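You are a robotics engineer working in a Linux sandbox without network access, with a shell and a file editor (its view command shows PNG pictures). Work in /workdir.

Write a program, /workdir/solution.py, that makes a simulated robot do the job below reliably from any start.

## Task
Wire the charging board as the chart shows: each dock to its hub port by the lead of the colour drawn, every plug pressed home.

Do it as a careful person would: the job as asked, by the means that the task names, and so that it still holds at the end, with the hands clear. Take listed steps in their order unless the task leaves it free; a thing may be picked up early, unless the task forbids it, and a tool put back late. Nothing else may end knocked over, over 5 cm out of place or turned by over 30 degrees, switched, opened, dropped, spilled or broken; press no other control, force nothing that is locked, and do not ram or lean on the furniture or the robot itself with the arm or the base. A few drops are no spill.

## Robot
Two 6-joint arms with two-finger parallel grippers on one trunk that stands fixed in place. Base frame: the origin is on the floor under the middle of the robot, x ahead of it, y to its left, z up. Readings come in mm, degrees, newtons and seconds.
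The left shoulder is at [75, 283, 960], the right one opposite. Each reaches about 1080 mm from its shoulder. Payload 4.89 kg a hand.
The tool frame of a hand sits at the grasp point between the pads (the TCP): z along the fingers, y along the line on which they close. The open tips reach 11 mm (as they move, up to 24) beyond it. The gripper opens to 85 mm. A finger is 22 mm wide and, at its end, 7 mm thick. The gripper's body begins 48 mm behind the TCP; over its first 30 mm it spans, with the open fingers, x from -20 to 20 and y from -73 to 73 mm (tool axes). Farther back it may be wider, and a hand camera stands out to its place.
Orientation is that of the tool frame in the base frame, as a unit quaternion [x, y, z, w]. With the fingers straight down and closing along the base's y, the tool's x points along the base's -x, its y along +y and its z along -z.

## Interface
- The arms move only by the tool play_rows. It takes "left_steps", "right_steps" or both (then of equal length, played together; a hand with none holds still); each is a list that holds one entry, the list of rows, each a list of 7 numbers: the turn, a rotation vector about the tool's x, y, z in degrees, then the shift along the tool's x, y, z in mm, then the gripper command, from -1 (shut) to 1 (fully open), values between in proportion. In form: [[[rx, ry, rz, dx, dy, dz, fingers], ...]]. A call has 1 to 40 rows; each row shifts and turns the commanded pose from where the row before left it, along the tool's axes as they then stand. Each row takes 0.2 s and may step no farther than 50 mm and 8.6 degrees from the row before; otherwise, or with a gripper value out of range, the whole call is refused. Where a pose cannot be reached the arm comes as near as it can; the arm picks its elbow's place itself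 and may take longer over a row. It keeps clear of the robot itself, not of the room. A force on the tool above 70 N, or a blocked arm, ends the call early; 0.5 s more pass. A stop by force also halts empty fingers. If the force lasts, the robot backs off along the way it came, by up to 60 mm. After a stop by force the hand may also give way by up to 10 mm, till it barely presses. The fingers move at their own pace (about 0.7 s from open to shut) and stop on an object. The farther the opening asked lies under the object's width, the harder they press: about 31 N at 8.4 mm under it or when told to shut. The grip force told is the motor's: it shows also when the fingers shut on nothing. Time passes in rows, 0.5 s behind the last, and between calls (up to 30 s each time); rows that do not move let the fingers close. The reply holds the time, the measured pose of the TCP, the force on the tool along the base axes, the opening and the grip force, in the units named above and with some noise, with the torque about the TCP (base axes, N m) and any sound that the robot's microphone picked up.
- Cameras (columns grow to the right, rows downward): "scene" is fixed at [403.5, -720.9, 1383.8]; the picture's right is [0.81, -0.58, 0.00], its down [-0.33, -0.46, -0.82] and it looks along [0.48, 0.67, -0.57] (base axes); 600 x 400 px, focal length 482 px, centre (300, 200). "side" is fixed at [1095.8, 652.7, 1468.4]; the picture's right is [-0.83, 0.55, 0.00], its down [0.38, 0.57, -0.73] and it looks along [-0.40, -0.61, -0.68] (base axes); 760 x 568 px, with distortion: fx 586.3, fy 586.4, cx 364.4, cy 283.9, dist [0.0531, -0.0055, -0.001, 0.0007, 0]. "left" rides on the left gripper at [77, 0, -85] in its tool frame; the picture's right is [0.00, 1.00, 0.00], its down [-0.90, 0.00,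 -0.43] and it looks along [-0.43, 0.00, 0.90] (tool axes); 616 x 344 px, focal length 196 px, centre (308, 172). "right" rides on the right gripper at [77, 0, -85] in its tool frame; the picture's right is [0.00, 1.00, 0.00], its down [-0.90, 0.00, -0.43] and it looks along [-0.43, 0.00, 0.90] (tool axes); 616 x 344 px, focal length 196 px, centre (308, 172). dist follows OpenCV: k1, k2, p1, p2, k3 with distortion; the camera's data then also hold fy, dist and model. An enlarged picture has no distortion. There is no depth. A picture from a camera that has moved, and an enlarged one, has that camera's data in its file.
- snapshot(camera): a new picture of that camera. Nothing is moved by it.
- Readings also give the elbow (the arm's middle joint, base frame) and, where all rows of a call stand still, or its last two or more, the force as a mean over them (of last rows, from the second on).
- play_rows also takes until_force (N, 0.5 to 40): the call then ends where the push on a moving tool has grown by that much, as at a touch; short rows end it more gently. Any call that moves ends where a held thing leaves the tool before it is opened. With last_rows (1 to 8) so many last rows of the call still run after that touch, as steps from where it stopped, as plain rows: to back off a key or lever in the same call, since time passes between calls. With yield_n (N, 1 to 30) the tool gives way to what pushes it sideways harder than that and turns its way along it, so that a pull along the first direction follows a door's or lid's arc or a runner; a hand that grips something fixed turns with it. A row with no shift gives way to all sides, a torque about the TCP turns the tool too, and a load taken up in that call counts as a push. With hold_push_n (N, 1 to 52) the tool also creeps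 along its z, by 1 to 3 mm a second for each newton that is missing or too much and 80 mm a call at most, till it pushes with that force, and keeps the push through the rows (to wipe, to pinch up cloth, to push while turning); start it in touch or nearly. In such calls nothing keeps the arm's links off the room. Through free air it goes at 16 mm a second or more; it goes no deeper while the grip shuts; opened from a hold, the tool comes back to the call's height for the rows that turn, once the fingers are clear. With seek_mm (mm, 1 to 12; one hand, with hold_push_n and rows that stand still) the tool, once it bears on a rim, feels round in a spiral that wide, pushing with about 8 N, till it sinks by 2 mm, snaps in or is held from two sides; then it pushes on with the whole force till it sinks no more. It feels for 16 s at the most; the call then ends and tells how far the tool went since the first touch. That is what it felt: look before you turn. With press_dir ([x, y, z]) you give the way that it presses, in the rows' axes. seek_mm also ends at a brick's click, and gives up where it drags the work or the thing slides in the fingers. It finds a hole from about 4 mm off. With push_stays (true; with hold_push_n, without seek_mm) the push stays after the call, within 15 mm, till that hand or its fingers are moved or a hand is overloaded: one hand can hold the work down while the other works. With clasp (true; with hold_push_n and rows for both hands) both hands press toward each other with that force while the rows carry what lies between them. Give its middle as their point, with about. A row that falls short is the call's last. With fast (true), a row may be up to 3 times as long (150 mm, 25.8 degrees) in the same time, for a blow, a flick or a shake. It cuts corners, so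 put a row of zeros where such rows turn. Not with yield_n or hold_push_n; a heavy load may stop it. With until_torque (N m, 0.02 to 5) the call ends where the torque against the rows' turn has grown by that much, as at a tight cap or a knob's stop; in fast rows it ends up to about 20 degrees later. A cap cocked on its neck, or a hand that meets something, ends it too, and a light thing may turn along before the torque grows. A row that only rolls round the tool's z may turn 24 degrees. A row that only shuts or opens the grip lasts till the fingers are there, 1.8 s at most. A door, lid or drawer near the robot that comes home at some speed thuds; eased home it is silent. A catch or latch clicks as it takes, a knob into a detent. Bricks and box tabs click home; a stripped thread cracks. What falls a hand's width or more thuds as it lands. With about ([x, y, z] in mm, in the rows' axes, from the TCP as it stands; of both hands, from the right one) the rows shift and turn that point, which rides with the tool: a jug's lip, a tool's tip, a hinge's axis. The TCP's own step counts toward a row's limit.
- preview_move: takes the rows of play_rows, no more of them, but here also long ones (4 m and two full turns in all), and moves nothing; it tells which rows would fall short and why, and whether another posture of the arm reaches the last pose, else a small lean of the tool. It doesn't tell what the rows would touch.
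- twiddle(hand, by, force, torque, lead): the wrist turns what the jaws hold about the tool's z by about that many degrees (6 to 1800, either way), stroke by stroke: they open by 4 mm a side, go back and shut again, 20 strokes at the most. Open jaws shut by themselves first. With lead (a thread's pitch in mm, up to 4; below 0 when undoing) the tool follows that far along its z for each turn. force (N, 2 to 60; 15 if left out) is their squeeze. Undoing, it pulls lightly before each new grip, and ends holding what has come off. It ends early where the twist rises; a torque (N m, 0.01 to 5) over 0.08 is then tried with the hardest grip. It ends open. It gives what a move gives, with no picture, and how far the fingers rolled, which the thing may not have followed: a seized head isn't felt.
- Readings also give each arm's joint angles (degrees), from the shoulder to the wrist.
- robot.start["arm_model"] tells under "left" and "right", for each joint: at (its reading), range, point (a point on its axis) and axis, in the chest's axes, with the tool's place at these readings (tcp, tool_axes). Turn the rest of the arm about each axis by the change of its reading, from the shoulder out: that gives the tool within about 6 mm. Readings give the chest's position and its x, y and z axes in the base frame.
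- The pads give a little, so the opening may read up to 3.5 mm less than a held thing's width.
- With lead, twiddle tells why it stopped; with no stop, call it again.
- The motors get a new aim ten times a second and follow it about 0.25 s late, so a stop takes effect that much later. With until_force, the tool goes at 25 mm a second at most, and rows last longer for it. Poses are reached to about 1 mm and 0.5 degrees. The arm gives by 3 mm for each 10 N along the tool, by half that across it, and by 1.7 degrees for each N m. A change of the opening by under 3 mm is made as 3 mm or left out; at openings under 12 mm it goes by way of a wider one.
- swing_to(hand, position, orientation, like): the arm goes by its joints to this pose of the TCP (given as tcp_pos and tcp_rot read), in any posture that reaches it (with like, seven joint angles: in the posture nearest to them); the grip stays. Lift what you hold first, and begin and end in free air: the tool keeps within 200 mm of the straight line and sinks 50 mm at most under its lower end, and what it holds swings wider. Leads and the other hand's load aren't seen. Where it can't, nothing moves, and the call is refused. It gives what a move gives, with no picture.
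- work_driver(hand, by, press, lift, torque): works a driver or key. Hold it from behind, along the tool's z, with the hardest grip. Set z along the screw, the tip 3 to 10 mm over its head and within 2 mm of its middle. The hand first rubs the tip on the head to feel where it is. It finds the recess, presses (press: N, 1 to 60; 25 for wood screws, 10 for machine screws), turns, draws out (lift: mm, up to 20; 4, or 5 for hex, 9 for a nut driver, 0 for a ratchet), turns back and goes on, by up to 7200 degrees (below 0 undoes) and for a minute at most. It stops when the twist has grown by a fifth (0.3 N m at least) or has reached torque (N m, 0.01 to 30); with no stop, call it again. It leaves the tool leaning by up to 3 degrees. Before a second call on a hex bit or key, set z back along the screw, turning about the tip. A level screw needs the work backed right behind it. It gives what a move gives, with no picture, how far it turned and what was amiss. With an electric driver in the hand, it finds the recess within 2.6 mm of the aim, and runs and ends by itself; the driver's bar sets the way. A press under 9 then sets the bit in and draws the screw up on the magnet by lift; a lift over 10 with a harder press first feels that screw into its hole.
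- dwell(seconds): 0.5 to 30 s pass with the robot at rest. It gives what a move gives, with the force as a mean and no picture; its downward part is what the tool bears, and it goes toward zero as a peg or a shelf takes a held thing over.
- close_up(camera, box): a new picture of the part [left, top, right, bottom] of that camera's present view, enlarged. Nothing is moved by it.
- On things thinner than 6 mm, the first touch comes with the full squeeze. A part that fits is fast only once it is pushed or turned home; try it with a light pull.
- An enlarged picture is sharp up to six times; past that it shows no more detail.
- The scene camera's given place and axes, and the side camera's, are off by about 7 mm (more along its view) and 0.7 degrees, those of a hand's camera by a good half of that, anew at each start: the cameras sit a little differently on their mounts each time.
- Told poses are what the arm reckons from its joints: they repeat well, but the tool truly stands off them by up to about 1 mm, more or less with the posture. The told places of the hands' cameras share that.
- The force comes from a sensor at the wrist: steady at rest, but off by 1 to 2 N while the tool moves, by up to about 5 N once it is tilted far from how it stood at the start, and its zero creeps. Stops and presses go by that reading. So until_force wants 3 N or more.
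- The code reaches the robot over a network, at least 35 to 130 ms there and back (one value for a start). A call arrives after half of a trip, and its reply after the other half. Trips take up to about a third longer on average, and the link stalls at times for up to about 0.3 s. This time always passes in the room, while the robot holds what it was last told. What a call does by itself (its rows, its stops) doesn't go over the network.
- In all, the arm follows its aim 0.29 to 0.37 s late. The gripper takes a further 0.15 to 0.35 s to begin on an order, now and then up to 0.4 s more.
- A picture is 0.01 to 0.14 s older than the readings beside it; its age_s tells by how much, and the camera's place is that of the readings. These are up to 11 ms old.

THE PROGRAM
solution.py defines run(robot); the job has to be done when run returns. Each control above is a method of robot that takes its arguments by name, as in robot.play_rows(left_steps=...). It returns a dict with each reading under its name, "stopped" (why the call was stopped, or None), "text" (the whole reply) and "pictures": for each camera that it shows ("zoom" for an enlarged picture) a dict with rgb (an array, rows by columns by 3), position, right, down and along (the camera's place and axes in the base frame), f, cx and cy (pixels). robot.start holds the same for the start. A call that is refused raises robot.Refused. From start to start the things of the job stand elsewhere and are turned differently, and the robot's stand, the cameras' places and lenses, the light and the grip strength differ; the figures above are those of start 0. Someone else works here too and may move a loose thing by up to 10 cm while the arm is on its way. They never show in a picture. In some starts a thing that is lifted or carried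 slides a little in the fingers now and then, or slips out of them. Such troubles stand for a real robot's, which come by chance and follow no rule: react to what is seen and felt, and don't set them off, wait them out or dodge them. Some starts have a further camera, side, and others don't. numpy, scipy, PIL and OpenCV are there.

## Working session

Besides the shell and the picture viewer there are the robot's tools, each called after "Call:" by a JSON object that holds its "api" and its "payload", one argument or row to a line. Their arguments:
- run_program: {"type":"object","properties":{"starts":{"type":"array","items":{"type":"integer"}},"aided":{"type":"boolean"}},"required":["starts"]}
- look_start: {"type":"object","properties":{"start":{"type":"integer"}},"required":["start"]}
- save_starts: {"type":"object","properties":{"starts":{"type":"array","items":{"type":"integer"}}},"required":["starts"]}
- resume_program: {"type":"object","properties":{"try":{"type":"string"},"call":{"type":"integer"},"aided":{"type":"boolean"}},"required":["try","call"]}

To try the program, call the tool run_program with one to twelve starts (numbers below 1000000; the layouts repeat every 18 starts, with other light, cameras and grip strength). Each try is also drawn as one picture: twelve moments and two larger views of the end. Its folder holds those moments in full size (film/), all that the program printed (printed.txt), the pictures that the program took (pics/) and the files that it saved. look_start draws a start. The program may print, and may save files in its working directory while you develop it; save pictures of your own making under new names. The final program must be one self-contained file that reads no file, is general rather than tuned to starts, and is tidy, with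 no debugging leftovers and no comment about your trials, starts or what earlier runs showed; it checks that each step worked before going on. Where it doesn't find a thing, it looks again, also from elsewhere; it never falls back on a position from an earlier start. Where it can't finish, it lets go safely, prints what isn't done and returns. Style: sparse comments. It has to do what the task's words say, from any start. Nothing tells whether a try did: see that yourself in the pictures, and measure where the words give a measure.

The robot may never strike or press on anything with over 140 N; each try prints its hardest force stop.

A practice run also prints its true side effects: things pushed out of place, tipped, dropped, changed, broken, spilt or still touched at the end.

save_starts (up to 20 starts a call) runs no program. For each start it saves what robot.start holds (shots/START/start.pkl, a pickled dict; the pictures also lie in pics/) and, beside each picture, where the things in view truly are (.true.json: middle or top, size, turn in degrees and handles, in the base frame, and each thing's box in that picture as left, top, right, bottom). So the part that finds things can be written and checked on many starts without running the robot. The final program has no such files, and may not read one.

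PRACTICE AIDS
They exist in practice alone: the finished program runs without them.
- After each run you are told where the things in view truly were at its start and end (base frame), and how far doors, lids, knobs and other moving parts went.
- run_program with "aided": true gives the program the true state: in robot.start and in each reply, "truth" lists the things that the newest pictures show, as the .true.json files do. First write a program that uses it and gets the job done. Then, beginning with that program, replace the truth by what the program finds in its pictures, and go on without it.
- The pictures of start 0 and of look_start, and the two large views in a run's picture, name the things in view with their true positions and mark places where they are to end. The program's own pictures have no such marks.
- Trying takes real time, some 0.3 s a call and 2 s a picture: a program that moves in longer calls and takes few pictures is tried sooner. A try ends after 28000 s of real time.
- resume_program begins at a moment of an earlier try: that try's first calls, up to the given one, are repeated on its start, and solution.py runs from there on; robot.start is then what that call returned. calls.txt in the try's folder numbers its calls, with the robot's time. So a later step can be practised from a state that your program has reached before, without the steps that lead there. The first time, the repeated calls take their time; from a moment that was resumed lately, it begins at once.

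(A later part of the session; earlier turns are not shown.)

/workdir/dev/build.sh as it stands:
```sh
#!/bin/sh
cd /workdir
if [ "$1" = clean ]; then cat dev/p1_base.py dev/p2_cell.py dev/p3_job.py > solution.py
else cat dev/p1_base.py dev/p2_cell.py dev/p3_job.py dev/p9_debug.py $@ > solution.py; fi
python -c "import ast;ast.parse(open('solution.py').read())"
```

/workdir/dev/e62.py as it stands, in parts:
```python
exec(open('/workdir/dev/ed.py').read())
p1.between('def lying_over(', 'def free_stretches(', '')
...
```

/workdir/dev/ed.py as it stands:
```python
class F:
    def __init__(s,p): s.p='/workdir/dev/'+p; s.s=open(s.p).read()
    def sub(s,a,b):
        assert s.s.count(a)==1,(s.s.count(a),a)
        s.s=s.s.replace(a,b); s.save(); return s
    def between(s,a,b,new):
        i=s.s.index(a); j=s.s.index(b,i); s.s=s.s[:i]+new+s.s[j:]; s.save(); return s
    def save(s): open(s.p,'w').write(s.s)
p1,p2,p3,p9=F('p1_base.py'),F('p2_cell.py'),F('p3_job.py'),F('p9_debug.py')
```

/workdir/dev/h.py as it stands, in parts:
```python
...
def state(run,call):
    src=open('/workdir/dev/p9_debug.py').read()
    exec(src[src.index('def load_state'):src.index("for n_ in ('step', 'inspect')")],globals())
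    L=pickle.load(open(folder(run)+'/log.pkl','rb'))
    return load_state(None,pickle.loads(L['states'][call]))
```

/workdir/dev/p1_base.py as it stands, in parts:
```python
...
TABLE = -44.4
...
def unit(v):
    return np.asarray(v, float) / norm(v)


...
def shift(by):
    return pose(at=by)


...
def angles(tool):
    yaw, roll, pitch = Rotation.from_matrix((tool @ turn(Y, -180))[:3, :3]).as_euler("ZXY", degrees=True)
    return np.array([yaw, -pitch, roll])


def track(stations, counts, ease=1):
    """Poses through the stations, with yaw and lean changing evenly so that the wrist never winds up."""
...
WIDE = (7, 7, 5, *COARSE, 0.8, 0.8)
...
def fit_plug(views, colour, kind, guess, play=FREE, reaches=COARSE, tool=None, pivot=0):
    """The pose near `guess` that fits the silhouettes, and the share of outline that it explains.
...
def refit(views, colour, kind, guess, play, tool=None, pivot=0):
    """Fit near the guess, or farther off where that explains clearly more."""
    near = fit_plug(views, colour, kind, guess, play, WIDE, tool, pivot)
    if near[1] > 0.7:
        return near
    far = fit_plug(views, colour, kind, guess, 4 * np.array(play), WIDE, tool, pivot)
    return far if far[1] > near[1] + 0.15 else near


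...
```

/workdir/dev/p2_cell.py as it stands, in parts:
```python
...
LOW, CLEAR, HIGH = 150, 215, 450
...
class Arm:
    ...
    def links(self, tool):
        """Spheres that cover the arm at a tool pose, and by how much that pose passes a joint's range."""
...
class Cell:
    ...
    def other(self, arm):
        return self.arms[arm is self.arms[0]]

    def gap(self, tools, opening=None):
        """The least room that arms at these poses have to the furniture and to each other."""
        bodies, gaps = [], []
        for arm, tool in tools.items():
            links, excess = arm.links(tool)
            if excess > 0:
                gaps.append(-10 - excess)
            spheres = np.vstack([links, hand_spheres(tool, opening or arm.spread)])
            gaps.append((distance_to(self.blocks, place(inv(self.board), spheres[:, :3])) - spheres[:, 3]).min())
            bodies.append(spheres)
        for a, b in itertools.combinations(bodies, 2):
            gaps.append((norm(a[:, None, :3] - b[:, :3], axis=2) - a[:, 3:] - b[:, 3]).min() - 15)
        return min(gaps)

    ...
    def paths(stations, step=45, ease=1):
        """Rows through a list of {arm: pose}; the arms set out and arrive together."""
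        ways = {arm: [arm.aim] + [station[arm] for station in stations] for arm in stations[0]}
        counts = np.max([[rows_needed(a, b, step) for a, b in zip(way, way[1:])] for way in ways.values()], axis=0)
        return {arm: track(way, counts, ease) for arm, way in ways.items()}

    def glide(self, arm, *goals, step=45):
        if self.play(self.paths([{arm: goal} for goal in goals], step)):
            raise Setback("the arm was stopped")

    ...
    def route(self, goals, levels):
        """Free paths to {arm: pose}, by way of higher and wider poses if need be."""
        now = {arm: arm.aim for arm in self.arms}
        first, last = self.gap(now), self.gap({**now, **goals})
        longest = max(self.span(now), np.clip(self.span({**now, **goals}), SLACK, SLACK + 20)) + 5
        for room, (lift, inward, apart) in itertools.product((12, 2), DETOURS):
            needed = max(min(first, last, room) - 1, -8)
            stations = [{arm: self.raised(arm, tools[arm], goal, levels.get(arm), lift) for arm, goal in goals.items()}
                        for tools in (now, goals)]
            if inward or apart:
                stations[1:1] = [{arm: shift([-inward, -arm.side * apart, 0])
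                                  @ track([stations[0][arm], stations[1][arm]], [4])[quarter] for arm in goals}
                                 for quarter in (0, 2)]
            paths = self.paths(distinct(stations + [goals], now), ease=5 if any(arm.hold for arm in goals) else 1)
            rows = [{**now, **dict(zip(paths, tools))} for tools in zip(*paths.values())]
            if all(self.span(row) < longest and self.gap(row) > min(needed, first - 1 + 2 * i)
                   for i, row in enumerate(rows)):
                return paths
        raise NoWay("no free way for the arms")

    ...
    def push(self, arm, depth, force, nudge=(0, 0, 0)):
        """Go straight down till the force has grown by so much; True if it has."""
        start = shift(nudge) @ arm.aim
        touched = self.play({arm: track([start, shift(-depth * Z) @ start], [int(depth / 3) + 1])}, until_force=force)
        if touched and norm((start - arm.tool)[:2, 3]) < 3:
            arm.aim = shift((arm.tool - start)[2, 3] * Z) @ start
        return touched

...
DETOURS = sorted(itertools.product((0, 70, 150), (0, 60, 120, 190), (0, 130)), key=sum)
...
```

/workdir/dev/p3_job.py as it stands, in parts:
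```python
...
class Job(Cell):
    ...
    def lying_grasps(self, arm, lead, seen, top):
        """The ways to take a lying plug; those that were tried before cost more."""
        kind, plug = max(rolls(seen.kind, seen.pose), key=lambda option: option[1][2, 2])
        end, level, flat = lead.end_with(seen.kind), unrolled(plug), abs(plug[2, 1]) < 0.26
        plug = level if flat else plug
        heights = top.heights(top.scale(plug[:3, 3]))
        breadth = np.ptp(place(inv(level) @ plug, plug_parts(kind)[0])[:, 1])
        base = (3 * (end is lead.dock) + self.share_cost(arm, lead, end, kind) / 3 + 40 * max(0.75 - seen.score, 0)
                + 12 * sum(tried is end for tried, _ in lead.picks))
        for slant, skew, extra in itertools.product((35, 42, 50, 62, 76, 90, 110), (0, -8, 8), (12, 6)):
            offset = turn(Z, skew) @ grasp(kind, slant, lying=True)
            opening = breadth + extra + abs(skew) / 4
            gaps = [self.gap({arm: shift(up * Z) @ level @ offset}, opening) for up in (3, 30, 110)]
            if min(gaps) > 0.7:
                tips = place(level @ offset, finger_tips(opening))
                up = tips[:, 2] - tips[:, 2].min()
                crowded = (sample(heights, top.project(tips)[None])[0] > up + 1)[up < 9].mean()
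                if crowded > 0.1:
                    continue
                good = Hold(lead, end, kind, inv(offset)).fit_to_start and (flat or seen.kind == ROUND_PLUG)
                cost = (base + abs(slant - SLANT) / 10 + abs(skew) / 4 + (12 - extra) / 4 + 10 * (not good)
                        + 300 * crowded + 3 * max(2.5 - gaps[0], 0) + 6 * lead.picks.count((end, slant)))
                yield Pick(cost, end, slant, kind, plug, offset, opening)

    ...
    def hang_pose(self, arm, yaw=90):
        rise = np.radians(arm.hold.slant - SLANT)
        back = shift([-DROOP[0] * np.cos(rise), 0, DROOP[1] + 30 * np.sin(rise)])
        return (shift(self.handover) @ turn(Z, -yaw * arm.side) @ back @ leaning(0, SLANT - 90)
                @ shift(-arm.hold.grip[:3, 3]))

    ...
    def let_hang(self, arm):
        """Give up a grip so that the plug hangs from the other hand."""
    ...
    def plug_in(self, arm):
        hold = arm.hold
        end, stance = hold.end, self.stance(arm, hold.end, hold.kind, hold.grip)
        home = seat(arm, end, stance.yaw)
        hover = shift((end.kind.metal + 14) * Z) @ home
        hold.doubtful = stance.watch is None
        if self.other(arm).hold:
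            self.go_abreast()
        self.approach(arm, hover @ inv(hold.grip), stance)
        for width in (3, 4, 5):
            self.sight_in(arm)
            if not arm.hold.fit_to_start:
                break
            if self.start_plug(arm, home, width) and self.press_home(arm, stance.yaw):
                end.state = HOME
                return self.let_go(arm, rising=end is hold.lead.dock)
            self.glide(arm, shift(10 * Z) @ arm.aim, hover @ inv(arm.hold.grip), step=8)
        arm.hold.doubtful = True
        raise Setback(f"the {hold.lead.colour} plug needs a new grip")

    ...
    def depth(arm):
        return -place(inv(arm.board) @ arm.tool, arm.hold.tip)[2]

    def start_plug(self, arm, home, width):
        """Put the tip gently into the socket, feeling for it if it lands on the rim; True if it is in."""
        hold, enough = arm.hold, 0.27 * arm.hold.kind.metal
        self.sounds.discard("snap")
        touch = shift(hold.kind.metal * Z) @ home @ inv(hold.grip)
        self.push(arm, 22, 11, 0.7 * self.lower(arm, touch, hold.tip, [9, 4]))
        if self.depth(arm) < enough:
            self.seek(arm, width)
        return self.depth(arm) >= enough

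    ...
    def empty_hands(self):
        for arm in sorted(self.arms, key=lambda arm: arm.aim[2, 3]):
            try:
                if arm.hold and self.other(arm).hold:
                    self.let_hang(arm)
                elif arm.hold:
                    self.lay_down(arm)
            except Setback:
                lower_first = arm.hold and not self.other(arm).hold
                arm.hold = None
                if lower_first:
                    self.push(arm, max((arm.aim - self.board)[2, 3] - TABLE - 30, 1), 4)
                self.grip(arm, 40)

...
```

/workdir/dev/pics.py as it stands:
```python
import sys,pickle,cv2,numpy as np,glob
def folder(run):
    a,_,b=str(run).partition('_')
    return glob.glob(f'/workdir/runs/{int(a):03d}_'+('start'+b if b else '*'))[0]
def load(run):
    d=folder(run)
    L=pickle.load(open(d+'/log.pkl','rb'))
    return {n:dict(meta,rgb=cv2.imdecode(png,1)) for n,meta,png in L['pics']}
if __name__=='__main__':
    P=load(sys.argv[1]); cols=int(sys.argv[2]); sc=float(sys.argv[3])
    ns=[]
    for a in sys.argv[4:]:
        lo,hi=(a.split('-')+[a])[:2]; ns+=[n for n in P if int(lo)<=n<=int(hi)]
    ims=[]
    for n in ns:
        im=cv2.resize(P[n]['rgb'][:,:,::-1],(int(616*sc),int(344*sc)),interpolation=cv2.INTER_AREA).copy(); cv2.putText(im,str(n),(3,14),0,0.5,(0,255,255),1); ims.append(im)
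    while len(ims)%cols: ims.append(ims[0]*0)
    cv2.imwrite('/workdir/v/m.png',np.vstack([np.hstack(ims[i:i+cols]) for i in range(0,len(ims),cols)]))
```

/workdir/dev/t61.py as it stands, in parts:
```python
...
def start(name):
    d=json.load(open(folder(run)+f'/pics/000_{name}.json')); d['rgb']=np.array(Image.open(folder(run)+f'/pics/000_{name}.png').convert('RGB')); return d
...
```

```bash
cd /workdir; python - <<'EOF'
import pickle,glob
s=pickle.load(open(glob.glob('/workdir/shots/*/start.pkl')[0],'rb'))
m=s['arm_model']['left']
print([j['range'] for j in (m['joints'] if 'joints' in m else m)])
EOF
cat > dev/e63.py <<'EOF'
exec(open('/workdir/dev/ed.py').read())
p1.sub('''    far = fit_plug(views, colour, kind, guess, 4 * np.array(play), WIDE, tool, pivot)
    return far if''','''    starts = [(guess, 4 * np.array(play))]
    if len(views) > 1:
        sight = unit(guess[:3, 3] - views[0].eye)
        starts += [(shift(depth * sight) @ guess, play) for depth in (-6, -3, 3, 6)]
    far = max((fit_plug(views, colour, kind, *start, WIDE, tool, pivot) for start in starts), key=lambda fit: fit[1])
    return far if''')
p2.sub('''    def gap(self, tools, opening=None):
        """The least room that arms at these poses have to the furniture and to each other."""''','''    def gap(self, tools, opening=None, strain=0):
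        """The least room that arms at these poses have to the furniture and to each other; none if out of reach."""''')
p2.sub("            if excess > 0:\n","            if excess > strain:\n")
p2.sub('''        first, last = self.gap(now), self.gap({**now, **goals})
        longest =''','''        longest =''')
p2.sub('''        for room, (lift, inward, apart) in itertools.product((12, 2), DETOURS):
''','''        for (room, strain), (lift, inward, apart) in itertools.product(((12, 0), (2, 0), (2, 6)), DETOURS):
            first, last = (self.gap(tools, strain=strain) for tools in (now, {**now, **goals}))
''')
p2.sub("self.gap(row) > min(needed","self.gap(row, strain=strain) > min(needed")
p3.sub("            if min(gaps) > 0.7:\n","            if min(gaps) > 0.7 and abs(angles(level @ offset)[0]) < 165:\n")
p3.sub("self.push(arm, max((arm.aim - self.board)[2, 3] - TABLE - 30, 1), 4)","self.push(arm, max(self.gap({arm: arm.aim}, strain=np.inf) - 5, 1), 4)")
p3.sub("if self.start_plug(arm, home, width) and","if self.start_plug(arm, home, width, failed=width > 3) and")
p3.sub("def start_plug(self, arm, home, width):","def start_plug(self, arm, home, width, failed):")
p3.sub("        if self.depth(arm) < enough:\n","        if failed or self.depth(arm) < enough:\n")
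EOF
python dev/e63.py && dev/build.sh && python - <<'EOF'
exec(open('/workdir/dev/h.py').read())
job=state('48_378',212); arm=job.arms[1]
t=time.time(); p=job.route({arm:job.hang_pose(arm)},{arm:HIGH}); print(len(p[arm]),time.time()-t,max(arm.links(x)[1] for x in p[arm]))
job=state('48_378',473)
class Stop(Exception): pass
def play(paths,**k):
    for a,p in paths.items(): a.aim=a.tool=p[-1]
    print('play',[(a.name,len(p)) for a,p in paths.items()]); return False
job.play=play
print([(a.name,a.aim[:3,3],angles(a.aim),a.hold.slant,a.hold.kind.width,a.hold.fit_to_start) for a in job.arms])
try: job.let_hang(job.arms[1])
except Setback as e: print(e)
job=state('48_378',520); job.play=play
print([(a.name,a.aim[:3,3],angles(a.aim),a.hold and a.hold.slant) for a in job.arms], job.gap({a:a.aim for a in job.arms}))
EOF
```

```text
21 1.1179571151733398 5.882939308505332
[('right', array([ 720.02,   -2.19, 1016.32]), array([ 22.07,  18.87, -13.21]), np.float64(44.20522183210771), 10, np.True_), ('left', array([ 700.65,  -36.28, 1315.  ]), array([ 90., -55.,   0.]), np.float64(68.49528212417539), 9, False)]
no free way for the arms
[('right', array([ 696.8 ,   24.82, 1087.41]), array([ 22.11,  11.98, -24.19]), None), ('left', array([ 700.54,  -33.48, 1317.78]), array([ 90., -55.,   0.]), np.float64(76.160302200477))] -5.238774913915222Traceback (most recent call last):
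  File "<stdin>", line 4, in <module>
TypeError: string indices must be integers, not 'str'
```

```bash
cd /workdir; python - <<'EOF'
import pickle,glob,re
s=pickle.load(open(glob.glob('/workdir/shots/*/start.pkl')[0],'rb'))
print(re.findall(r"'range': \[.*?\]",str(s['arm_model']['left'])))
EOF
cat > dev/e64.py <<'EOF'
exec(open('/workdir/dev/ed.py').read())
p3.between("        way = [back, level, level @ shift(-50 * Z)]\n","    def holding_at",'''        ways = [[back, level, level @ shift(-50 * Z)]] * rising + [[back, back @ shift(-more * Z)] for more in (60, 30)]
        free = (way for way in ways if all(self.gap({arm: tool, other: other.aim}) > 3 for tool in track(way, [4, 2])))
        self.glide(arm, *next(free, [back]), step=30)

''')
EOF
python dev/e64.py; dev/build.sh; grep -n "def let_go" -A 10 dev/p3_job.py
```

```text
["'range': [[-170.0, 170.0]"]
546:    def let_go(self, arm, rising=False):
547-        """Open and draw back; rising with level fingers slips them out of a loop that has sagged onto them."""
548-        width, arm.hold = arm.hold.kind.width, None
549-        self.grip(arm, width + 13)
550-        other, back = self.other(arm), arm.aim @ shift(-30 * Z)
551-        level = shift(place(back, TIP * Z) + 50 * Z) @ leaning(*angles(back) + [0, 25, 0]) @ shift(-TIP * Z)
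552-        ways = [[back, level, level @ shift(-50 * Z)]] * rising + [[back, back @ shift(-more * Z)] for more in (60, 30)]
553-        free = (way for way in ways if all(self.gap({arm: tool, other: other.aim}) > 3 for tool in track(way, [4, 2])))
554-        self.glide(arm, *next(free, [back]), step=30)
555-
556-    def holding_at(self, arm, outward, up, yaw, lean):
```

```bash
cd /workdir; python - <<'EOF'
import pickle,glob,re
s=pickle.load(open(glob.glob('/workdir/shots/*/start.pkl')[0],'rb'))
m=s['arm_model']['left']; print(m['range'],m['at'])
EOF
```

```text
[[-170.0, 170.0], [-95.0, 112.0], [0.0, 0.0], [2.0, 164.0], [-66.0, 273.0], [-170.0, 170.0], [-175.0, 175.0]] [0.37, 5.2, 0.0, 92.15, 97.38, 89.98, 0.4]
```

Call:
{"api": "run_program", "payload": {
  "starts": [396,397,398,399,400,401,404,407,410,411,428,446]
}}

```text
start 396: the program ran to its end; ended at 2348 s after 1037 calls; force stops 0; side effects: none; picture: runs/049_start396/film.png
truly, at the start (base frame, mm): red lead middle [642.0, -300.0, 742.0]; red plug middle [667.0, -205.0, 744.0], turned -27.0 degrees; red plug middle [704.0, -225.0, 744.0], turned -27.0 degrees; green lead middle [716.0, 262.0, 742.0]; green plug middle [666.0, 178.0, 744.0], turned 162.0 degrees; green plug middle [706.0, 165.0, 745.0], turned 162.0 degrees; blue lead middle [949.0, -366.0, 742.0]; blue plug middle [918.0, -273.0, 744.0], turned 6.0 degrees; blue plug middle [960.0, -270.0, 744.0], turned 6.0 degrees; orange lead middle [941.0, 329.0, 742.0]; orange plug middle [948.0, 231.0, 744.0], turned -163.0 degrees; orange plug middle [989.0, 243.0, 745.0], turned -163.0 degrees; purple lead middle [851.0, 318.0, 742.0]; purple plug middle [791.0, 241.0, 744.0], turned 155.0 degrees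; purple plug middle [829.0, 224.0, 744.0], turned 155.0 degrees
truly, at the end (base frame, mm): red lead middle [848.0, 34.0, 840.0]; red plug middle [764.0, 32.0, 796.0], turned -90.0 degrees; red plug middle [866.0, 110.0, 770.0], turned -74.0 degrees; green lead middle [794.0, -342.0, 749.0]; green plug middle [828.0, -301.0, 754.0], turned -15.0 degrees; green plug middle [861.0, -405.0, 745.0], turned 17.0 degrees; blue lead middle [867.0, -113.0, 802.0]; blue plug middle [771.0, -158.0, 765.0], turned 144.0 degrees; blue plug middle [865.0, -10.0, 796.0], turned -90.0 degrees; orange lead middle [812.0, -63.0, 805.0]; orange plug middle [764.0, -10.0, 796.0], turned 90.0 degrees; orange plug middle [753.0, -166.0, 764.0], turned -139.0 degrees; purple lead middle [773.0, -130.0, 806.0]; purple plug middle [764.0, -52.0, 796.0], turned 91.0 degrees; purple plug middle [669.0, -162.0, 745.0], turned 114.0 degrees
s] == let_hang left green
[323 765s] == let_hang left green
[325 768s] == lay_down right green
[358 831s] == let_hang left green
[371 856s] == let_hang left green
[384 880s] == let_hang left green
[386 882s] == lay_down right green
[393 899s] == stir  green
[399 911s] == lay_down right green
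[429 976s] == let_hang right green
[444 1028s] == let_hang left green
[459 1080s] == let_hang left green
[472 1105s] == let_hang left green
[485 1130s] == let_hang left green
[487 1133s] == lay_down right green
[516 1197s] == let_hang right green
[530 1250s] !! setback the green plug is not where it was
[530 1250s] == lay_down left green
[541 1274s] == stir  green
[572 1336s] == let_hang right green
[587 1363s] == let_hang right green
[602 1390s] == let_hang right green
[604 1392s] !! setback a plug has left the fingers
[618 1418s] == stir  green
[621 1428s]    ~ heard: thud
[626 1435s] !! setback the fingers have missed the green cord
[629 1441s] == stir  green
[656 1497s] !! setback the green plug is not where it was
[669 1522s] == let_hang right green
[684 1549s] == let_hang right green
[686 1552s] == lay_down left green
[713 1613s] !! setback the loose green plug hangs the wrong way round
[728 1641s] == let_hang right green
[739 1663s] !! setback the loose green plug hangs the wrong way round
[739 1663s] == lay_down left green
[747 1683s] == stir  green
[753 1691s] == lay_down left green
[773 1732s] == lay_down left green
[878 1991s]    ~ heard: thud
[905 2036s] == let_hang right green
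[920 2065s] == let_hang right green
[937 2097s] == let_hang right green
[939 2100s] == lay_down left green
[947 2120s] == stir  green
[979 2186s] == let_hang left green
[994 2237s] == let_hang left green
[1001 2254s] !! setback the loose green plug hangs the wrong way round
[1012 2276s] == let_hang left green
[1014 2278s] == lay_down right green
[1030 2309s] !! setback no free way for the arms
[1031 2318s] !! setback no free way for the arms
[1031 2318s] !! setback no free way for the arms
[1032 2326s] !! setback no free way for the arms
[1032 2326s] !! setback no free way for the arms
[1033 2334s] !! setback no free way for the arms
  File "solution.py", line 1739, in _setback
    if LOG['n'] == MAXSET + 1: raise RuntimeError('too many setbacks')
RuntimeError: too many setbacks
giving up: too many setbacks
[1033 2334s] == lay_down right green
[1033 2334s] !! setback no free way for the arms
not done: the green lead (hub plug loose, dock plug loose)
[1037 2348s] END pics 326 cpu 173

start 397: the program ran to its end; ended at 697 s after 299 calls; force stops 0; side effects: none; picture: runs/049_start397/film.png
truly, at the start (base frame, mm): red lead middle [560.0, -244.0, 742.0]; red plug middle [540.0, -149.0, 744.0], turned -1.0 degrees; red plug middle [582.0, -150.0, 744.0], turned -1.0 degrees; green lead middle [533.0, 316.0, 743.0]; green plug middle [568.0, 225.0, 744.0], turned -144.0 degrees; green plug middle [602.0, 250.0, 745.0], turned -144.0 degrees; blue lead middle [795.0, -277.0, 742.0]; blue plug middle [810.0, -181.0, 744.0], turned -22.0 degrees; blue plug middle [849.0, -197.0, 744.0], turned -22.0 degrees; orange lead middle [828.0, 443.0, 742.0]; orange plug middle [804.0, 348.0, 744.0], turned 178.0 degrees; orange plug middle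 [846.0, 347.0, 745.0], turned 178.0 degrees; purple lead middle [578.0, 400.0, 742.0]; purple plug middle [555.0, 305.0, 744.0], turned 179.0 degrees; purple plug middle [597.0, 305.0, 744.0], turned 179.0 degrees
truly, at the end (base frame, mm): red lead middle [699.0, 182.0, 826.0]; red plug middle [664.0, 132.0, 796.0], turned 89.0 degrees; red plug middle [765.0, 250.0, 796.0], turned 90.0 degrees; green lead middle [713.0, 202.0, 864.0]; green plug middle [664.0, 174.0, 796.0], turned -90.0 degrees; green plug middle [765.0, 170.0, 796.0], turned 1.0 degrees; blue lead middle [748.0, 6.0, 834.0]; blue plug middle [664.0, 6.0, 796.0], turned 90.0 degrees; blue plug middle [765.0, 90.0, 796.0], turned -90.0 degrees; orange lead middle [736.0, 85.0, 821.0]; orange plug middle [664.0, 90.0, 796.0], turned 90.0 degrees; orange plug middle [765.0, 10.0, 796.0], turned 0.0 degrees; purple lead middle [706.0, 1.0, 835.0]; purple plug middle [664.0, 47.0, 796.0], turned 89.0 degrees; purple plug middle [765.0, -70.0, 796.0], turned 89.0 degrees
[145 334s] == let_hang right green
[158 358s] == let_hang right green
all leads are home
[299 696s] END pics 96 cpu 42

start 398: the program ran to its end; ended at 675 s after 284 calls; force stops 0; side effects: none; picture: runs/049_start398/film.png
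truly, at the start (base frame, mm): red lead middle [628.0, -293.0, 742.0]; red plug middle [625.0, -196.0, 744.0], turned -11.0 degrees; red plug middle [666.0, -204.0, 744.0], turned -11.0 degrees; green lead middle [643.0, 378.0, 742.0]; green plug middle [590.0, 296.0, 744.0], turned 159.0 degrees; green plug middle [629.0, 281.0, 745.0], turned 159.0 degrees; blue lead middle [911.0, -311.0, 742.0]; blue plug middle [891.0, -216.0, 744.0], turned -1.0 degrees; blue plug middle [933.0, -217.0, 744.0], turned -1.0 degrees; orange lead middle [864.0, 371.0, 742.0]; orange plug middle [851.0, 274.0, 744.0], turned -175.0 degrees; orange plug middle [893.0, 277.0, 745.0], turned -175.0 degrees; purple lead middle [730.0, 372.0, 742.0]; purple plug middle [674.0, 292.0, 744.0], turned 158.0 degrees; purple plug middle [713.0, 277.0, 744.0], turned 157.0 degrees
truly, at the end (base frame, mm): red lead middle [749.0, 132.0, 827.0]; red plug middle [714.0, 82.0, 796.0], turned 90.0 degrees; red plug middle [815.0, 200.0, 796.0], turned 90.0 degrees; green lead middle [764.0, 135.0, 878.0]; green plug middle [714.0, 124.0, 796.0], turned -89.0 degrees; green plug middle [815.0, 120.0, 796.0], turned 0.0 degrees; blue lead middle [798.0, -44.0, 838.0]; blue plug middle [714.0, -44.0, 796.0], turned 90.0 degrees; blue plug middle [815.0, 40.0, 796.0], turned -90.0 degrees; orange lead middle [785.0, 35.0, 821.0]; orange plug middle [713.0, 40.0, 796.0], turned 90.0 degrees; orange plug middle [815.0, -40.0, 796.0], turned 1.0 degrees; purple lead middle [748.0, -54.0, 826.0]; purple plug middle [714.0, -2.0, 796.0], turned 90.0 degrees; purple plug middle [814.0, -120.0, 797.0], turned 91.0 degrees
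[163 400s] == regrip right green
[256 635s] == regrip right purple
all leads are home
[284 675s] END pics 90 cpu 42

start 399: the program ran to its end; ended at 704 s after 291 calls; force stops 0; side effects: none; picture: runs/049_start399/film.png
truly, at the start (base frame, mm): red lead middle [601.0, -283.0, 742.0]; red plug middle [602.0, -186.0, 744.0], turned -13.0 degrees; red plug middle [643.0, -196.0, 744.0], turned -13.0 degrees; green lead middle [596.0, 408.0, 742.0]; green plug middle [635.0, 318.0, 744.0], turned -144.0 degrees; green plug middle [669.0, 342.0, 745.0], turned -144.0 degrees; blue lead middle [690.0, -281.0, 742.0]; blue plug middle [728.0, -191.0, 744.0], turned -36.0 degrees; blue plug middle [762.0, -216.0, 744.0], turned -36.0 degrees; orange lead middle [988.0, 393.0, 742.0]; orange plug middle [917.0, 326.0, 744.0], turned 145.0 degrees; orange plug middle [951.0, 302.0, 745.0], turned 145.0 degrees; purple lead middle [775.0, 376.0, 742.0]; purple plug middle [800.0, 281.0, 744.0], turned -153.0 degrees; purple plug middle [837.0, 301.0, 744.0], turned -153.0 degrees
truly, at the end (base frame, mm): red lead middle [749.0, 132.0, 827.0]; red plug middle [714.0, 82.0, 796.0], turned 90.0 degrees; red plug middle [815.0, 200.0, 796.0], turned 90.0 degrees; green lead middle [763.0, 131.0, 880.0]; green plug middle [713.0, 124.0, 796.0], turned -90.0 degrees; green plug middle [815.0, 120.0, 796.0], turned 0.0 degrees; blue lead middle [798.0, -44.0, 837.0]; blue plug middle [714.0, -44.0, 796.0], turned 90.0 degrees; blue plug middle [815.0, 40.0, 796.0], turned -88.0 degrees; orange lead middle [740.0, -26.0, 856.0]; orange plug middle [713.0, 40.0, 796.0], turned 90.0 degrees; orange plug middle [815.0, -40.0, 796.0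], turned 0.0 degrees; purple lead middle [749.0, -53.0, 827.0]; purple plug middle [714.0, -2.0, 796.0], turned 91.0 degrees; purple plug middle [815.0, -120.0, 796.0], turned 90.0 degrees
[95 218s] == let_hang left orange
all leads are home
[291 704s] END pics 94 cpu 44

start 400: the program ran to its end; ended at 645 s after 271 calls; force stops 0; side effects: none; picture: runs/049_start400/film.png
truly, at the start (base frame, mm): red lead middle [587.0, -376.0, 742.0]; red plug middle [549.0, -287.0, 744.0], turned 10.0 degrees; red plug middle [590.0, -279.0, 744.0], turned 10.0 degrees; green lead middle [547.0, 373.0, 742.0]; green plug middle [573.0, 278.0, 744.0], turned -153.0 degrees; green plug middle [610.0, 297.0, 745.0], turned -153.0 degrees; blue lead middle [752.0, -374.0, 742.0]; blue plug middle [706.0, -288.0, 744.0], turned 15.0 degrees; blue plug middle [747.0, -277.0, 744.0], turned 15.0 degrees; orange lead middle [912.0, 315.0, 742.0]; orange plug middle [910.0, 217.0, 744.0], turned -169.0 degrees; orange plug middle [952.0, 225.0, 745.0], turned -169.0 degrees; purple lead middle [778.0, 326.0, 742.0]; purple plug middle [764.0, 230.0, 744.0], turned -176.0 degrees; purple plug middle [806.0, 233.0, 744.0], turned -176.0 degrees
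truly, at the end (base frame, mm): red lead middle [699.0, 81.0, 827.0]; red plug middle [664.0, 32.0, 796.0], turned 90.0 degrees; red plug middle [765.0, 150.0, 796.0], turned 90.0 degrees; green lead middle [715.0, 86.0, 878.0]; green plug middle [664.0, 74.0, 796.0], turned -90.0 degrees; green plug middle [765.0, 70.0, 796.0], turned 0.0 degrees; blue lead middle [748.0, -94.0, 837.0]; blue plug middle [664.0, -94.0, 796.0], turned 90.0 degrees; blue plug middle [765.0, -10.0, 796.0], turned -90.0 degrees; orange lead middle [736.0, -16.0, 822.0]; orange plug middle [664.0, -10.0, 796.0], turned 90.0 degrees; orange plug middle [765.0, -90.0, 796.0], turned 1.0 degrees; purple lead middle [706.0, -100.0, 835.0]; purple plug middle [664.0, -52.0, 796.0], turned 91.0 degrees; purple plug middle [765.0, -170.0, 796.0], turned 90.0 degrees
all leads are home
[271 645s] END pics 88 cpu 39

start 401: the program ran to its end; ended at 774 s after 336 calls; force stops 0; side effects: none; picture: runs/049_start401/film.png
truly, at the start (base frame, mm): red lead middle [568.0, -448.0, 742.0]; red plug middle [586.0, -352.0, 744.0], turned -24.0 degrees; red plug middle [625.0, -370.0, 744.0], turned -24.0 degrees; green lead middle [585.0, 331.0, 742.0]; green plug middle [562.0, 236.0, 744.0], turned 178.0 degrees; green plug middle [604.0, 234.0, 745.0], turned 178.0 degrees; blue lead middle [756.0, -416.0, 742.0]; blue plug middle [711.0, -330.0, 744.0], turned 15.0 degrees; blue plug middle [752.0, -319.0, 744.0], turned 15.0 degrees; orange lead middle [903.0, 261.0, 742.0]; orange plug middle [837.0, 189.0, 744.0], turned 150.0 degrees; orange plug middle [873.0, 168.0, 745.0], turned 149.0 degrees; purple lead middle [769.0, 267.0, 742.0]; purple plug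 middle [733.0, 177.0, 744.0], turned 170.0 degrees; purple plug middle [774.0, 170.0, 744.0], turned 170.0 degrees
truly, at the end (base frame, mm): red lead middle [699.0, 32.0, 827.0]; red plug middle [664.0, -18.0, 796.0], turned 90.0 degrees; red plug middle [765.0, 100.0, 796.0], turned 90.0 degrees; green lead middle [714.0, 27.0, 880.0]; green plug middle [664.0, 24.0, 796.0], turned -89.0 degrees; green plug middle [765.0, 20.0, 796.0], turned 0.0 degrees; blue lead middle [748.0, -144.0, 834.0]; blue plug middle [664.0, -144.0, 796.0], turned 90.0 degrees; blue plug middle [765.0, -60.0, 796.0], turned -91.0 degrees; orange lead middle [718.0, -92.0, 804.0]; orange plug middle [664.0, -60.0, 796.0], turned 90.0 degrees; orange plug middle [765.0, -140.0, 796.0], turned 90.0 degrees; purple lead middle [737.0, -137.0, 860.0]; purple plug middle [664.0, -102.0, 796.0], turned -90.0 degrees; purple plug middle [765.0, -220.0, 796.0], turned -90.0 degrees
[98 222s] !! setback the fingers have closed to 14.4 mm, not on the orange plug
[245 569s] == stir  purple
[262 606s] == stir  purple
[268 619s] == lay_down left purple
[276 639s] == stir  purple
all leads are home
[336 774s] END pics 110 cpu 53

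start 404: the program ran to its end; ended at 639 s after 279 calls; force stops 0; side effects: none; picture: runs/049_start404/film.png
truly, at the start (base frame, mm): red lead middle [679.0, -324.0, 742.0]; red plug middle [659.0, -227.0, 744.0], turned 0.0 degrees; red plug middle [701.0, -231.0, 744.0], turned -1.0 degrees; green lead middle [612.0, 347.0, 742.0]; green plug middle [566.0, 260.0, 744.0], turned 164.0 degrees; green plug middle [606.0, 248.0, 745.0], turned 164.0 degrees; blue lead middle [757.0, -371.0, 742.0]; blue plug middle [762.0, -273.0, 744.0], turned -13.0 degrees; blue plug middle [797.0, -285.0, 744.0], turned -15.0 degrees; orange lead middle [816.0, 405.0, 743.0]; orange plug middle [843.0, 307.0, 744.0], turned -158.0 degrees; orange plug middle [860.0, 326.0, 745.0], turned -165.0 degrees; purple lead middle [769.0, 409.0, 743.0]; purple plug middle [719.0, 332.0, 744.0], turned 169.0 degrees; purple plug middle [763.0, 306.0, 744.0], turned 166.0 degrees
truly, at the end (base frame, mm): red lead middle [706.0, 129.0, 833.0]; red plug middle [664.0, 82.0, 796.0], turned 90.0 degrees; red plug middle [765.0, 200.0, 796.0], turned 90.0 degrees; green lead middle [731.0, 174.0, 827.0]; green plug middle [664.0, 124.0, 796.0], turned 91.0 degrees; green plug middle [765.0, 120.0, 796.0], turned -91.0 degrees; blue lead middle [748.0, -44.0, 830.0]; blue plug middle [664.0, -44.0, 796.0], turned 90.0 degrees; blue plug middle [765.0, 40.0, 796.0], turned -90.0 degrees; orange lead middle [734.0, 27.0, 839.0]; orange plug middle [665.0, 40.0, 796.0], turned -89.0 degrees; orange plug middle [765.0, -40.0, 796.0], turned 90.0 degrees; purple lead middle [707.0, -49.0, 834.0]; purple plug middle [664.0, -2.0, 796.0], turned 90.0 degrees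; purple plug middle [765.0, -120.0, 796.0], turned 90.0 degrees
[204 490s] == regrip left red
all leads are home
[279 639s] END pics 89 cpu 40

start 407: the program ran to its end; ended at 916 s after 359 calls; force stops 0; side effects: none; picture: runs/049_start407/film.png
truly, at the start (base frame, mm): red lead middle [647.0, -482.0, 742.0]; red plug middle [596.0, -399.0, 744.0], turned 19.0 degrees; red plug middle [636.0, -385.0, 744.0], turned 19.0 degrees; green lead middle [657.0, 276.0, 743.0]; green plug middle [620.0, 186.0, 744.0], turned 170.0 degrees; green plug middle [661.0, 177.0, 745.0], turned 172.0 degrees; blue lead middle [779.0, -461.0, 742.0]; blue plug middle [784.0, -364.0, 744.0], turned -16.0 degrees; blue plug middle [825.0, -376.0, 744.0], turned -16.0 degrees; orange lead middle [953.0, 151.0, 742.0]; orange plug middle [935.0, 55.0, 744.0], turned -178.0 degrees; orange plug middle [977.0, 56.0, 745.0], turned -178.0 degrees; purple lead middle [711.0, 302.0, 743.0]; purple plug middle [728.0, 210.0, 744.0], turned -157.0 degrees; purple plug middle [767.0, 220.0, 744.0], turned -156.0 degrees
truly, at the end (base frame, mm): red lead middle [749.0, -17.0, 827.0]; red plug middle [714.0, -68.0, 796.0], turned 90.0 degrees; red plug middle [815.0, 50.0, 796.0], turned 90.0 degrees; green lead middle [764.0, -7.0, 875.0]; green plug middle [714.0, -26.0, 796.0], turned -90.0 degrees; green plug middle [815.0, -30.0, 796.0], turned 0.0 degrees; blue lead middle [798.0, -194.0, 831.0]; blue plug middle [714.0, -194.0, 796.0], turned 89.0 degrees; blue plug middle [815.0, -110.0, 796.0], turned -90.0 degrees; orange lead middle [785.0, -147.0, 844.0]; orange plug middle [714.0, -110.0, 796.0], turned -90.0 degrees; orange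 plug middle [816.0, -190.0, 796.0], turned -180.0 degrees; purple lead middle [757.0, -200.0, 834.0]; purple plug middle [714.0, -152.0, 796.0], turned 90.0 degrees; purple plug middle [815.0, -270.0, 796.0], turned 90.0 degrees
[129 315s] !! setback the orange plug needs a new grip
[129 315s] == unplug  orange
[135 325s]    ~ heard: pop
[136 325s] == let_hang right orange
[151 384s] == let_hang left orange
[166 438s] == let_hang right orange
all leads are home
[359 916s] END pics 111 cpu 48

start 410: the program ran to its end; ended at 745 s after 329 calls; force stops 0; side effects: none; picture: runs/049_start410/film.png
truly, at the start (base frame, mm): red lead middle [516.0, -296.0, 742.0]; red plug middle [544.0, -203.0, 744.0], turned -29.0 degrees; red plug middle [581.0, -223.0, 744.0], turned -29.0 degrees; green lead middle [466.0, 479.0, 743.0]; green plug middle [480.0, 383.0, 745.0], turned -161.0 degrees; green plug middle [512.0, 392.0, 745.0], turned -163.0 degrees; blue lead middle [820.0, -256.0, 742.0]; blue plug middle [765.0, -176.0, 744.0], turned 22.0 degrees; blue plug middle [804.0, -160.0, 744.0], turned 22.0 degrees; orange lead middle [699.0, 497.0, 742.0]; orange plug middle [733.0, 405.0, 744.0], turned -147.0 degrees; orange plug middle [768.0, 428.0, 745.0], turned -147.0 degrees; purple lead middle [493.0, 419.0, 743.0]; purple plug middle [534.0, 332.0, 744.0], turned -148.0 degrees; purple plug middle [567.0, 355.0, 744.0], turned -143.0 degrees
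truly, at the end (base frame, mm): red lead middle [650.0, 182.0, 827.0]; red plug middle [614.0, 132.0, 796.0], turned 90.0 degrees; red plug middle [715.0, 250.0, 796.0], turned 90.0 degrees; green lead middle [665.0, 190.0, 877.0]; green plug middle [614.0, 174.0, 796.0], turned -90.0 degrees; green plug middle [715.0, 170.0, 796.0], turned 1.0 degrees; blue lead middle [698.0, 6.0, 838.0]; blue plug middle [614.0, 6.0, 796.0], turned 90.0 degrees; blue plug middle [715.0, 90.0, 796.0], turned -90.0 degrees; orange lead middle [686.0, 85.0, 821.0]; orange plug middle [614.0, 90.0, 796.0], turned 90.0 degrees; orange plug middle [715.0, 10.0, 796.0], turned 0.0 degrees; purple lead middle [642.0, -41.0, 839.0]; purple plug middle [614.0, 48.0, 796.0], turned -89.0 degrees; purple plug middle [715.0, -70.0, 796.0], turned 90.0 degrees
[231 528s] == stir  purple
[248 563s] == stir  purple
[254 575s] == lay_down left purple
[261 595s] == stir  purple
all leads are home
[329 745s] END pics 109 cpu 50

start 411: the program ran to its end; ended at 670 s after 287 calls; force stops 0; side effects: none; picture: runs/049_start411/film.png
truly, at the start (base frame, mm): red lead middle [617.0, -270.0, 742.0]; red plug middle [557.0, -193.0, 744.0], turned 26.0 degrees; red plug middle [595.0, -175.0, 744.0], turned 26.0 degrees; green lead middle [515.0, 293.0, 742.0]; green plug middle [551.0, 202.0, 744.0], turned -146.0 degrees; green plug middle [586.0, 225.0, 745.0], turned -146.0 degrees; blue lead middle [648.0, -352.0, 743.0]; blue plug middle [673.0, -258.0, 745.0], turned -29.0 degrees; blue plug middle [710.0, -279.0, 744.0], turned -25.0 degrees; orange lead middle [928.0, 256.0, 742.0]; orange plug middle [889.0, 166.0, 744.0], turned 169.0 degrees; orange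 plug middle [931.0, 158.0, 745.0], turned 169.0 degrees; purple lead middle [698.0, 401.0, 742.0]; purple plug middle [696.0, 304.0, 744.0], turned -169.0 degrees; purple plug middle [737.0, 313.0, 744.0], turned -169.0 degrees
truly, at the end (base frame, mm): red lead middle [699.0, 82.0, 827.0]; red plug middle [664.0, 32.0, 796.0], turned 89.0 degrees; red plug middle [765.0, 150.0, 796.0], turned 90.0 degrees; green lead middle [712.0, 100.0, 870.0]; green plug middle [664.0, 74.0, 796.0], turned -91.0 degrees; green plug middle [765.0, 70.0, 796.0], turned 1.0 degrees; blue lead middle [748.0, -94.0, 832.0]; blue plug middle [664.0, -94.0, 796.0], turned 90.0 degrees; blue plug middle [765.0, -10.0, 796.0], turned -88.0 degrees; orange lead middle [733.0, -23.0, 837.0]; orange plug middle [664.0, -10.0, 796.0], turned -91.0 degrees; orange plug middle [765.0, -90.0, 796.0], turned 90.0 degrees; purple lead middle [707.0, -100.0, 835.0]; purple plug middle [664.0, -52.0, 796.0], turned 90.0 degrees; purple plug middle [765.0, -170.0, 796.0], turned 90.0 degrees
[269 642s] == press_again  green
all leads are home
[287 670s] END pics 94 cpu 42

start 428: the program ran to its end; ended at 891 s after 378 calls; force stops 0; side effects: none; picture: runs/049_start428/film.png
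truly, at the start (base frame, mm): red lead middle [516.0, -296.0, 742.0]; red plug middle [544.0, -203.0, 744.0], turned -29.0 degrees; red plug middle [581.0, -223.0, 744.0], turned -29.0 degrees; green lead middle [466.0, 479.0, 743.0]; green plug middle [480.0, 383.0, 745.0], turned -161.0 degrees; green plug middle [512.0, 392.0, 745.0], turned -163.0 degrees; blue lead middle [820.0, -256.0, 742.0]; blue plug middle [765.0, -176.0, 744.0], turned 22.0 degrees; blue plug middle [804.0, -160.0, 744.0], turned 22.0 degrees; orange lead middle [699.0, 497.0, 742.0]; orange plug middle [733.0, 405.0, 744.0], turned -147.0 degrees; orange plug middle [768.0, 428.0, 745.0], turned -147.0 degrees; purple lead middle [493.0, 419.0, 743.0]; purple plug middle [534.0, 332.0, 744.0], turned -148.0 degrees; purple plug middle [567.0, 355.0, 744.0], turned -143.0 degrees
truly, at the end (base frame, mm): red lead middle [651.0, 201.0, 852.0]; red plug middle [614.0, 132.0, 796.0], turned 90.0 degrees; red plug middle [715.0, 250.0, 796.0], turned 90.0 degrees; green lead middle [669.0, 201.0, 854.0]; green plug middle [615.0, 174.0, 796.0], turned -90.0 degrees; green plug middle [715.0, 170.0, 796.0], turned 0.0 degrees; blue lead middle [682.0, 18.0, 827.0]; blue plug middle [614.0, 6.0, 796.0], turned -89.0 degrees; blue plug middle [715.0, 90.0, 796.0], turned 90.0 degrees; orange lead middle [686.0, 85.0, 834.0]; orange plug middle [614.0, 90.0, 796.0], turned 90.0 degrees; orange plug middle [715.0, 10.0, 796.0], turned 0.0 degrees; purple lead middle [700.0, 22.0, 833.0]; purple plug middle [614.0, 48.0, 796.0], turned 90.0 degrees; purple plug middle [715.0, -70.0, 796.0], turned -89.0 degrees
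[191 455s] !! setback the red plug is not where it was
[239 568s] == stir  purple
[256 603s] == stir  purple
[264 619s] !! setback the fingers have missed the purple cord
[266 621s] == stir  purple
[301 690s] == let_hang left purple
[319 747s] !! setback the fingers have closed to 17.3 mm, not on the purple plug
[332 773s] == let_hang right purple
all leads are home
[378 891s] END pics 125 cpu 63

start 446: the program ran to its end; ended at 710 s after 299 calls; force stops 0; side effects: none; picture: runs/049_start446/film.png
truly, at the start (base frame, mm): red lead middle [516.0, -296.0, 742.0]; red plug middle [544.0, -203.0, 744.0], turned -29.0 degrees; red plug middle [581.0, -223.0, 744.0], turned -29.0 degrees; green lead middle [466.0, 479.0, 743.0]; green plug middle [480.0, 383.0, 745.0], turned -161.0 degrees; green plug middle [512.0, 392.0, 745.0], turned -163.0 degrees; blue lead middle [820.0, -256.0, 742.0]; blue plug middle [765.0, -176.0, 744.0], turned 22.0 degrees; blue plug middle [804.0, -160.0, 744.0], turned 22.0 degrees; orange lead middle [699.0, 497.0, 742.0]; orange plug middle [733.0, 405.0, 744.0], turned -147.0 degrees; orange plug middle [768.0, 428.0, 745.0], turned -147.0 degrees; purple lead middle [493.0, 419.0, 743.0]; purple plug middle [534.0, 332.0, 744.0], turned -148.0 degrees; purple plug middle [567.0, 355.0, 744.0], turned -143.0 degrees
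truly, at the end (base frame, mm): red lead middle [650.0, 182.0, 827.0]; red plug middle [614.0, 132.0, 796.0], turned 90.0 degrees; red plug middle [715.0, 250.0, 796.0], turned 90.0 degrees; green lead middle [665.0, 189.0, 877.0]; green plug middle [615.0, 174.0, 796.0], turned -90.0 degrees; green plug middle [715.0, 170.0, 796.0], turned 0.0 degrees; blue lead middle [683.0, 19.0, 828.0]; blue plug middle [615.0, 6.0, 796.0], turned -90.0 degrees; blue plug middle [715.0, 90.0, 796.0], turned 90.0 degrees; orange lead middle [687.0, 85.0, 833.0]; orange plug middle [614.0, 90.0, 796.0], turned 90.0 degrees; orange plug middle [715.0, 10.0, 796.0], turned 0.0 degrees; purple lead middle [689.0, -2.0, 863.0]; purple plug middle [615.0, 48.0, 796.0], turned 90.0 degrees; purple plug middle [715.0, -70.0, 796.0], turned -90.0 degrees
[66 162s] == regrip left blue
[251 586s] !! setback the purple plug needs a new grip
[251 586s] == let_hang left purple
all leads are home
[299 710s] END pics 96 cpu 41
```

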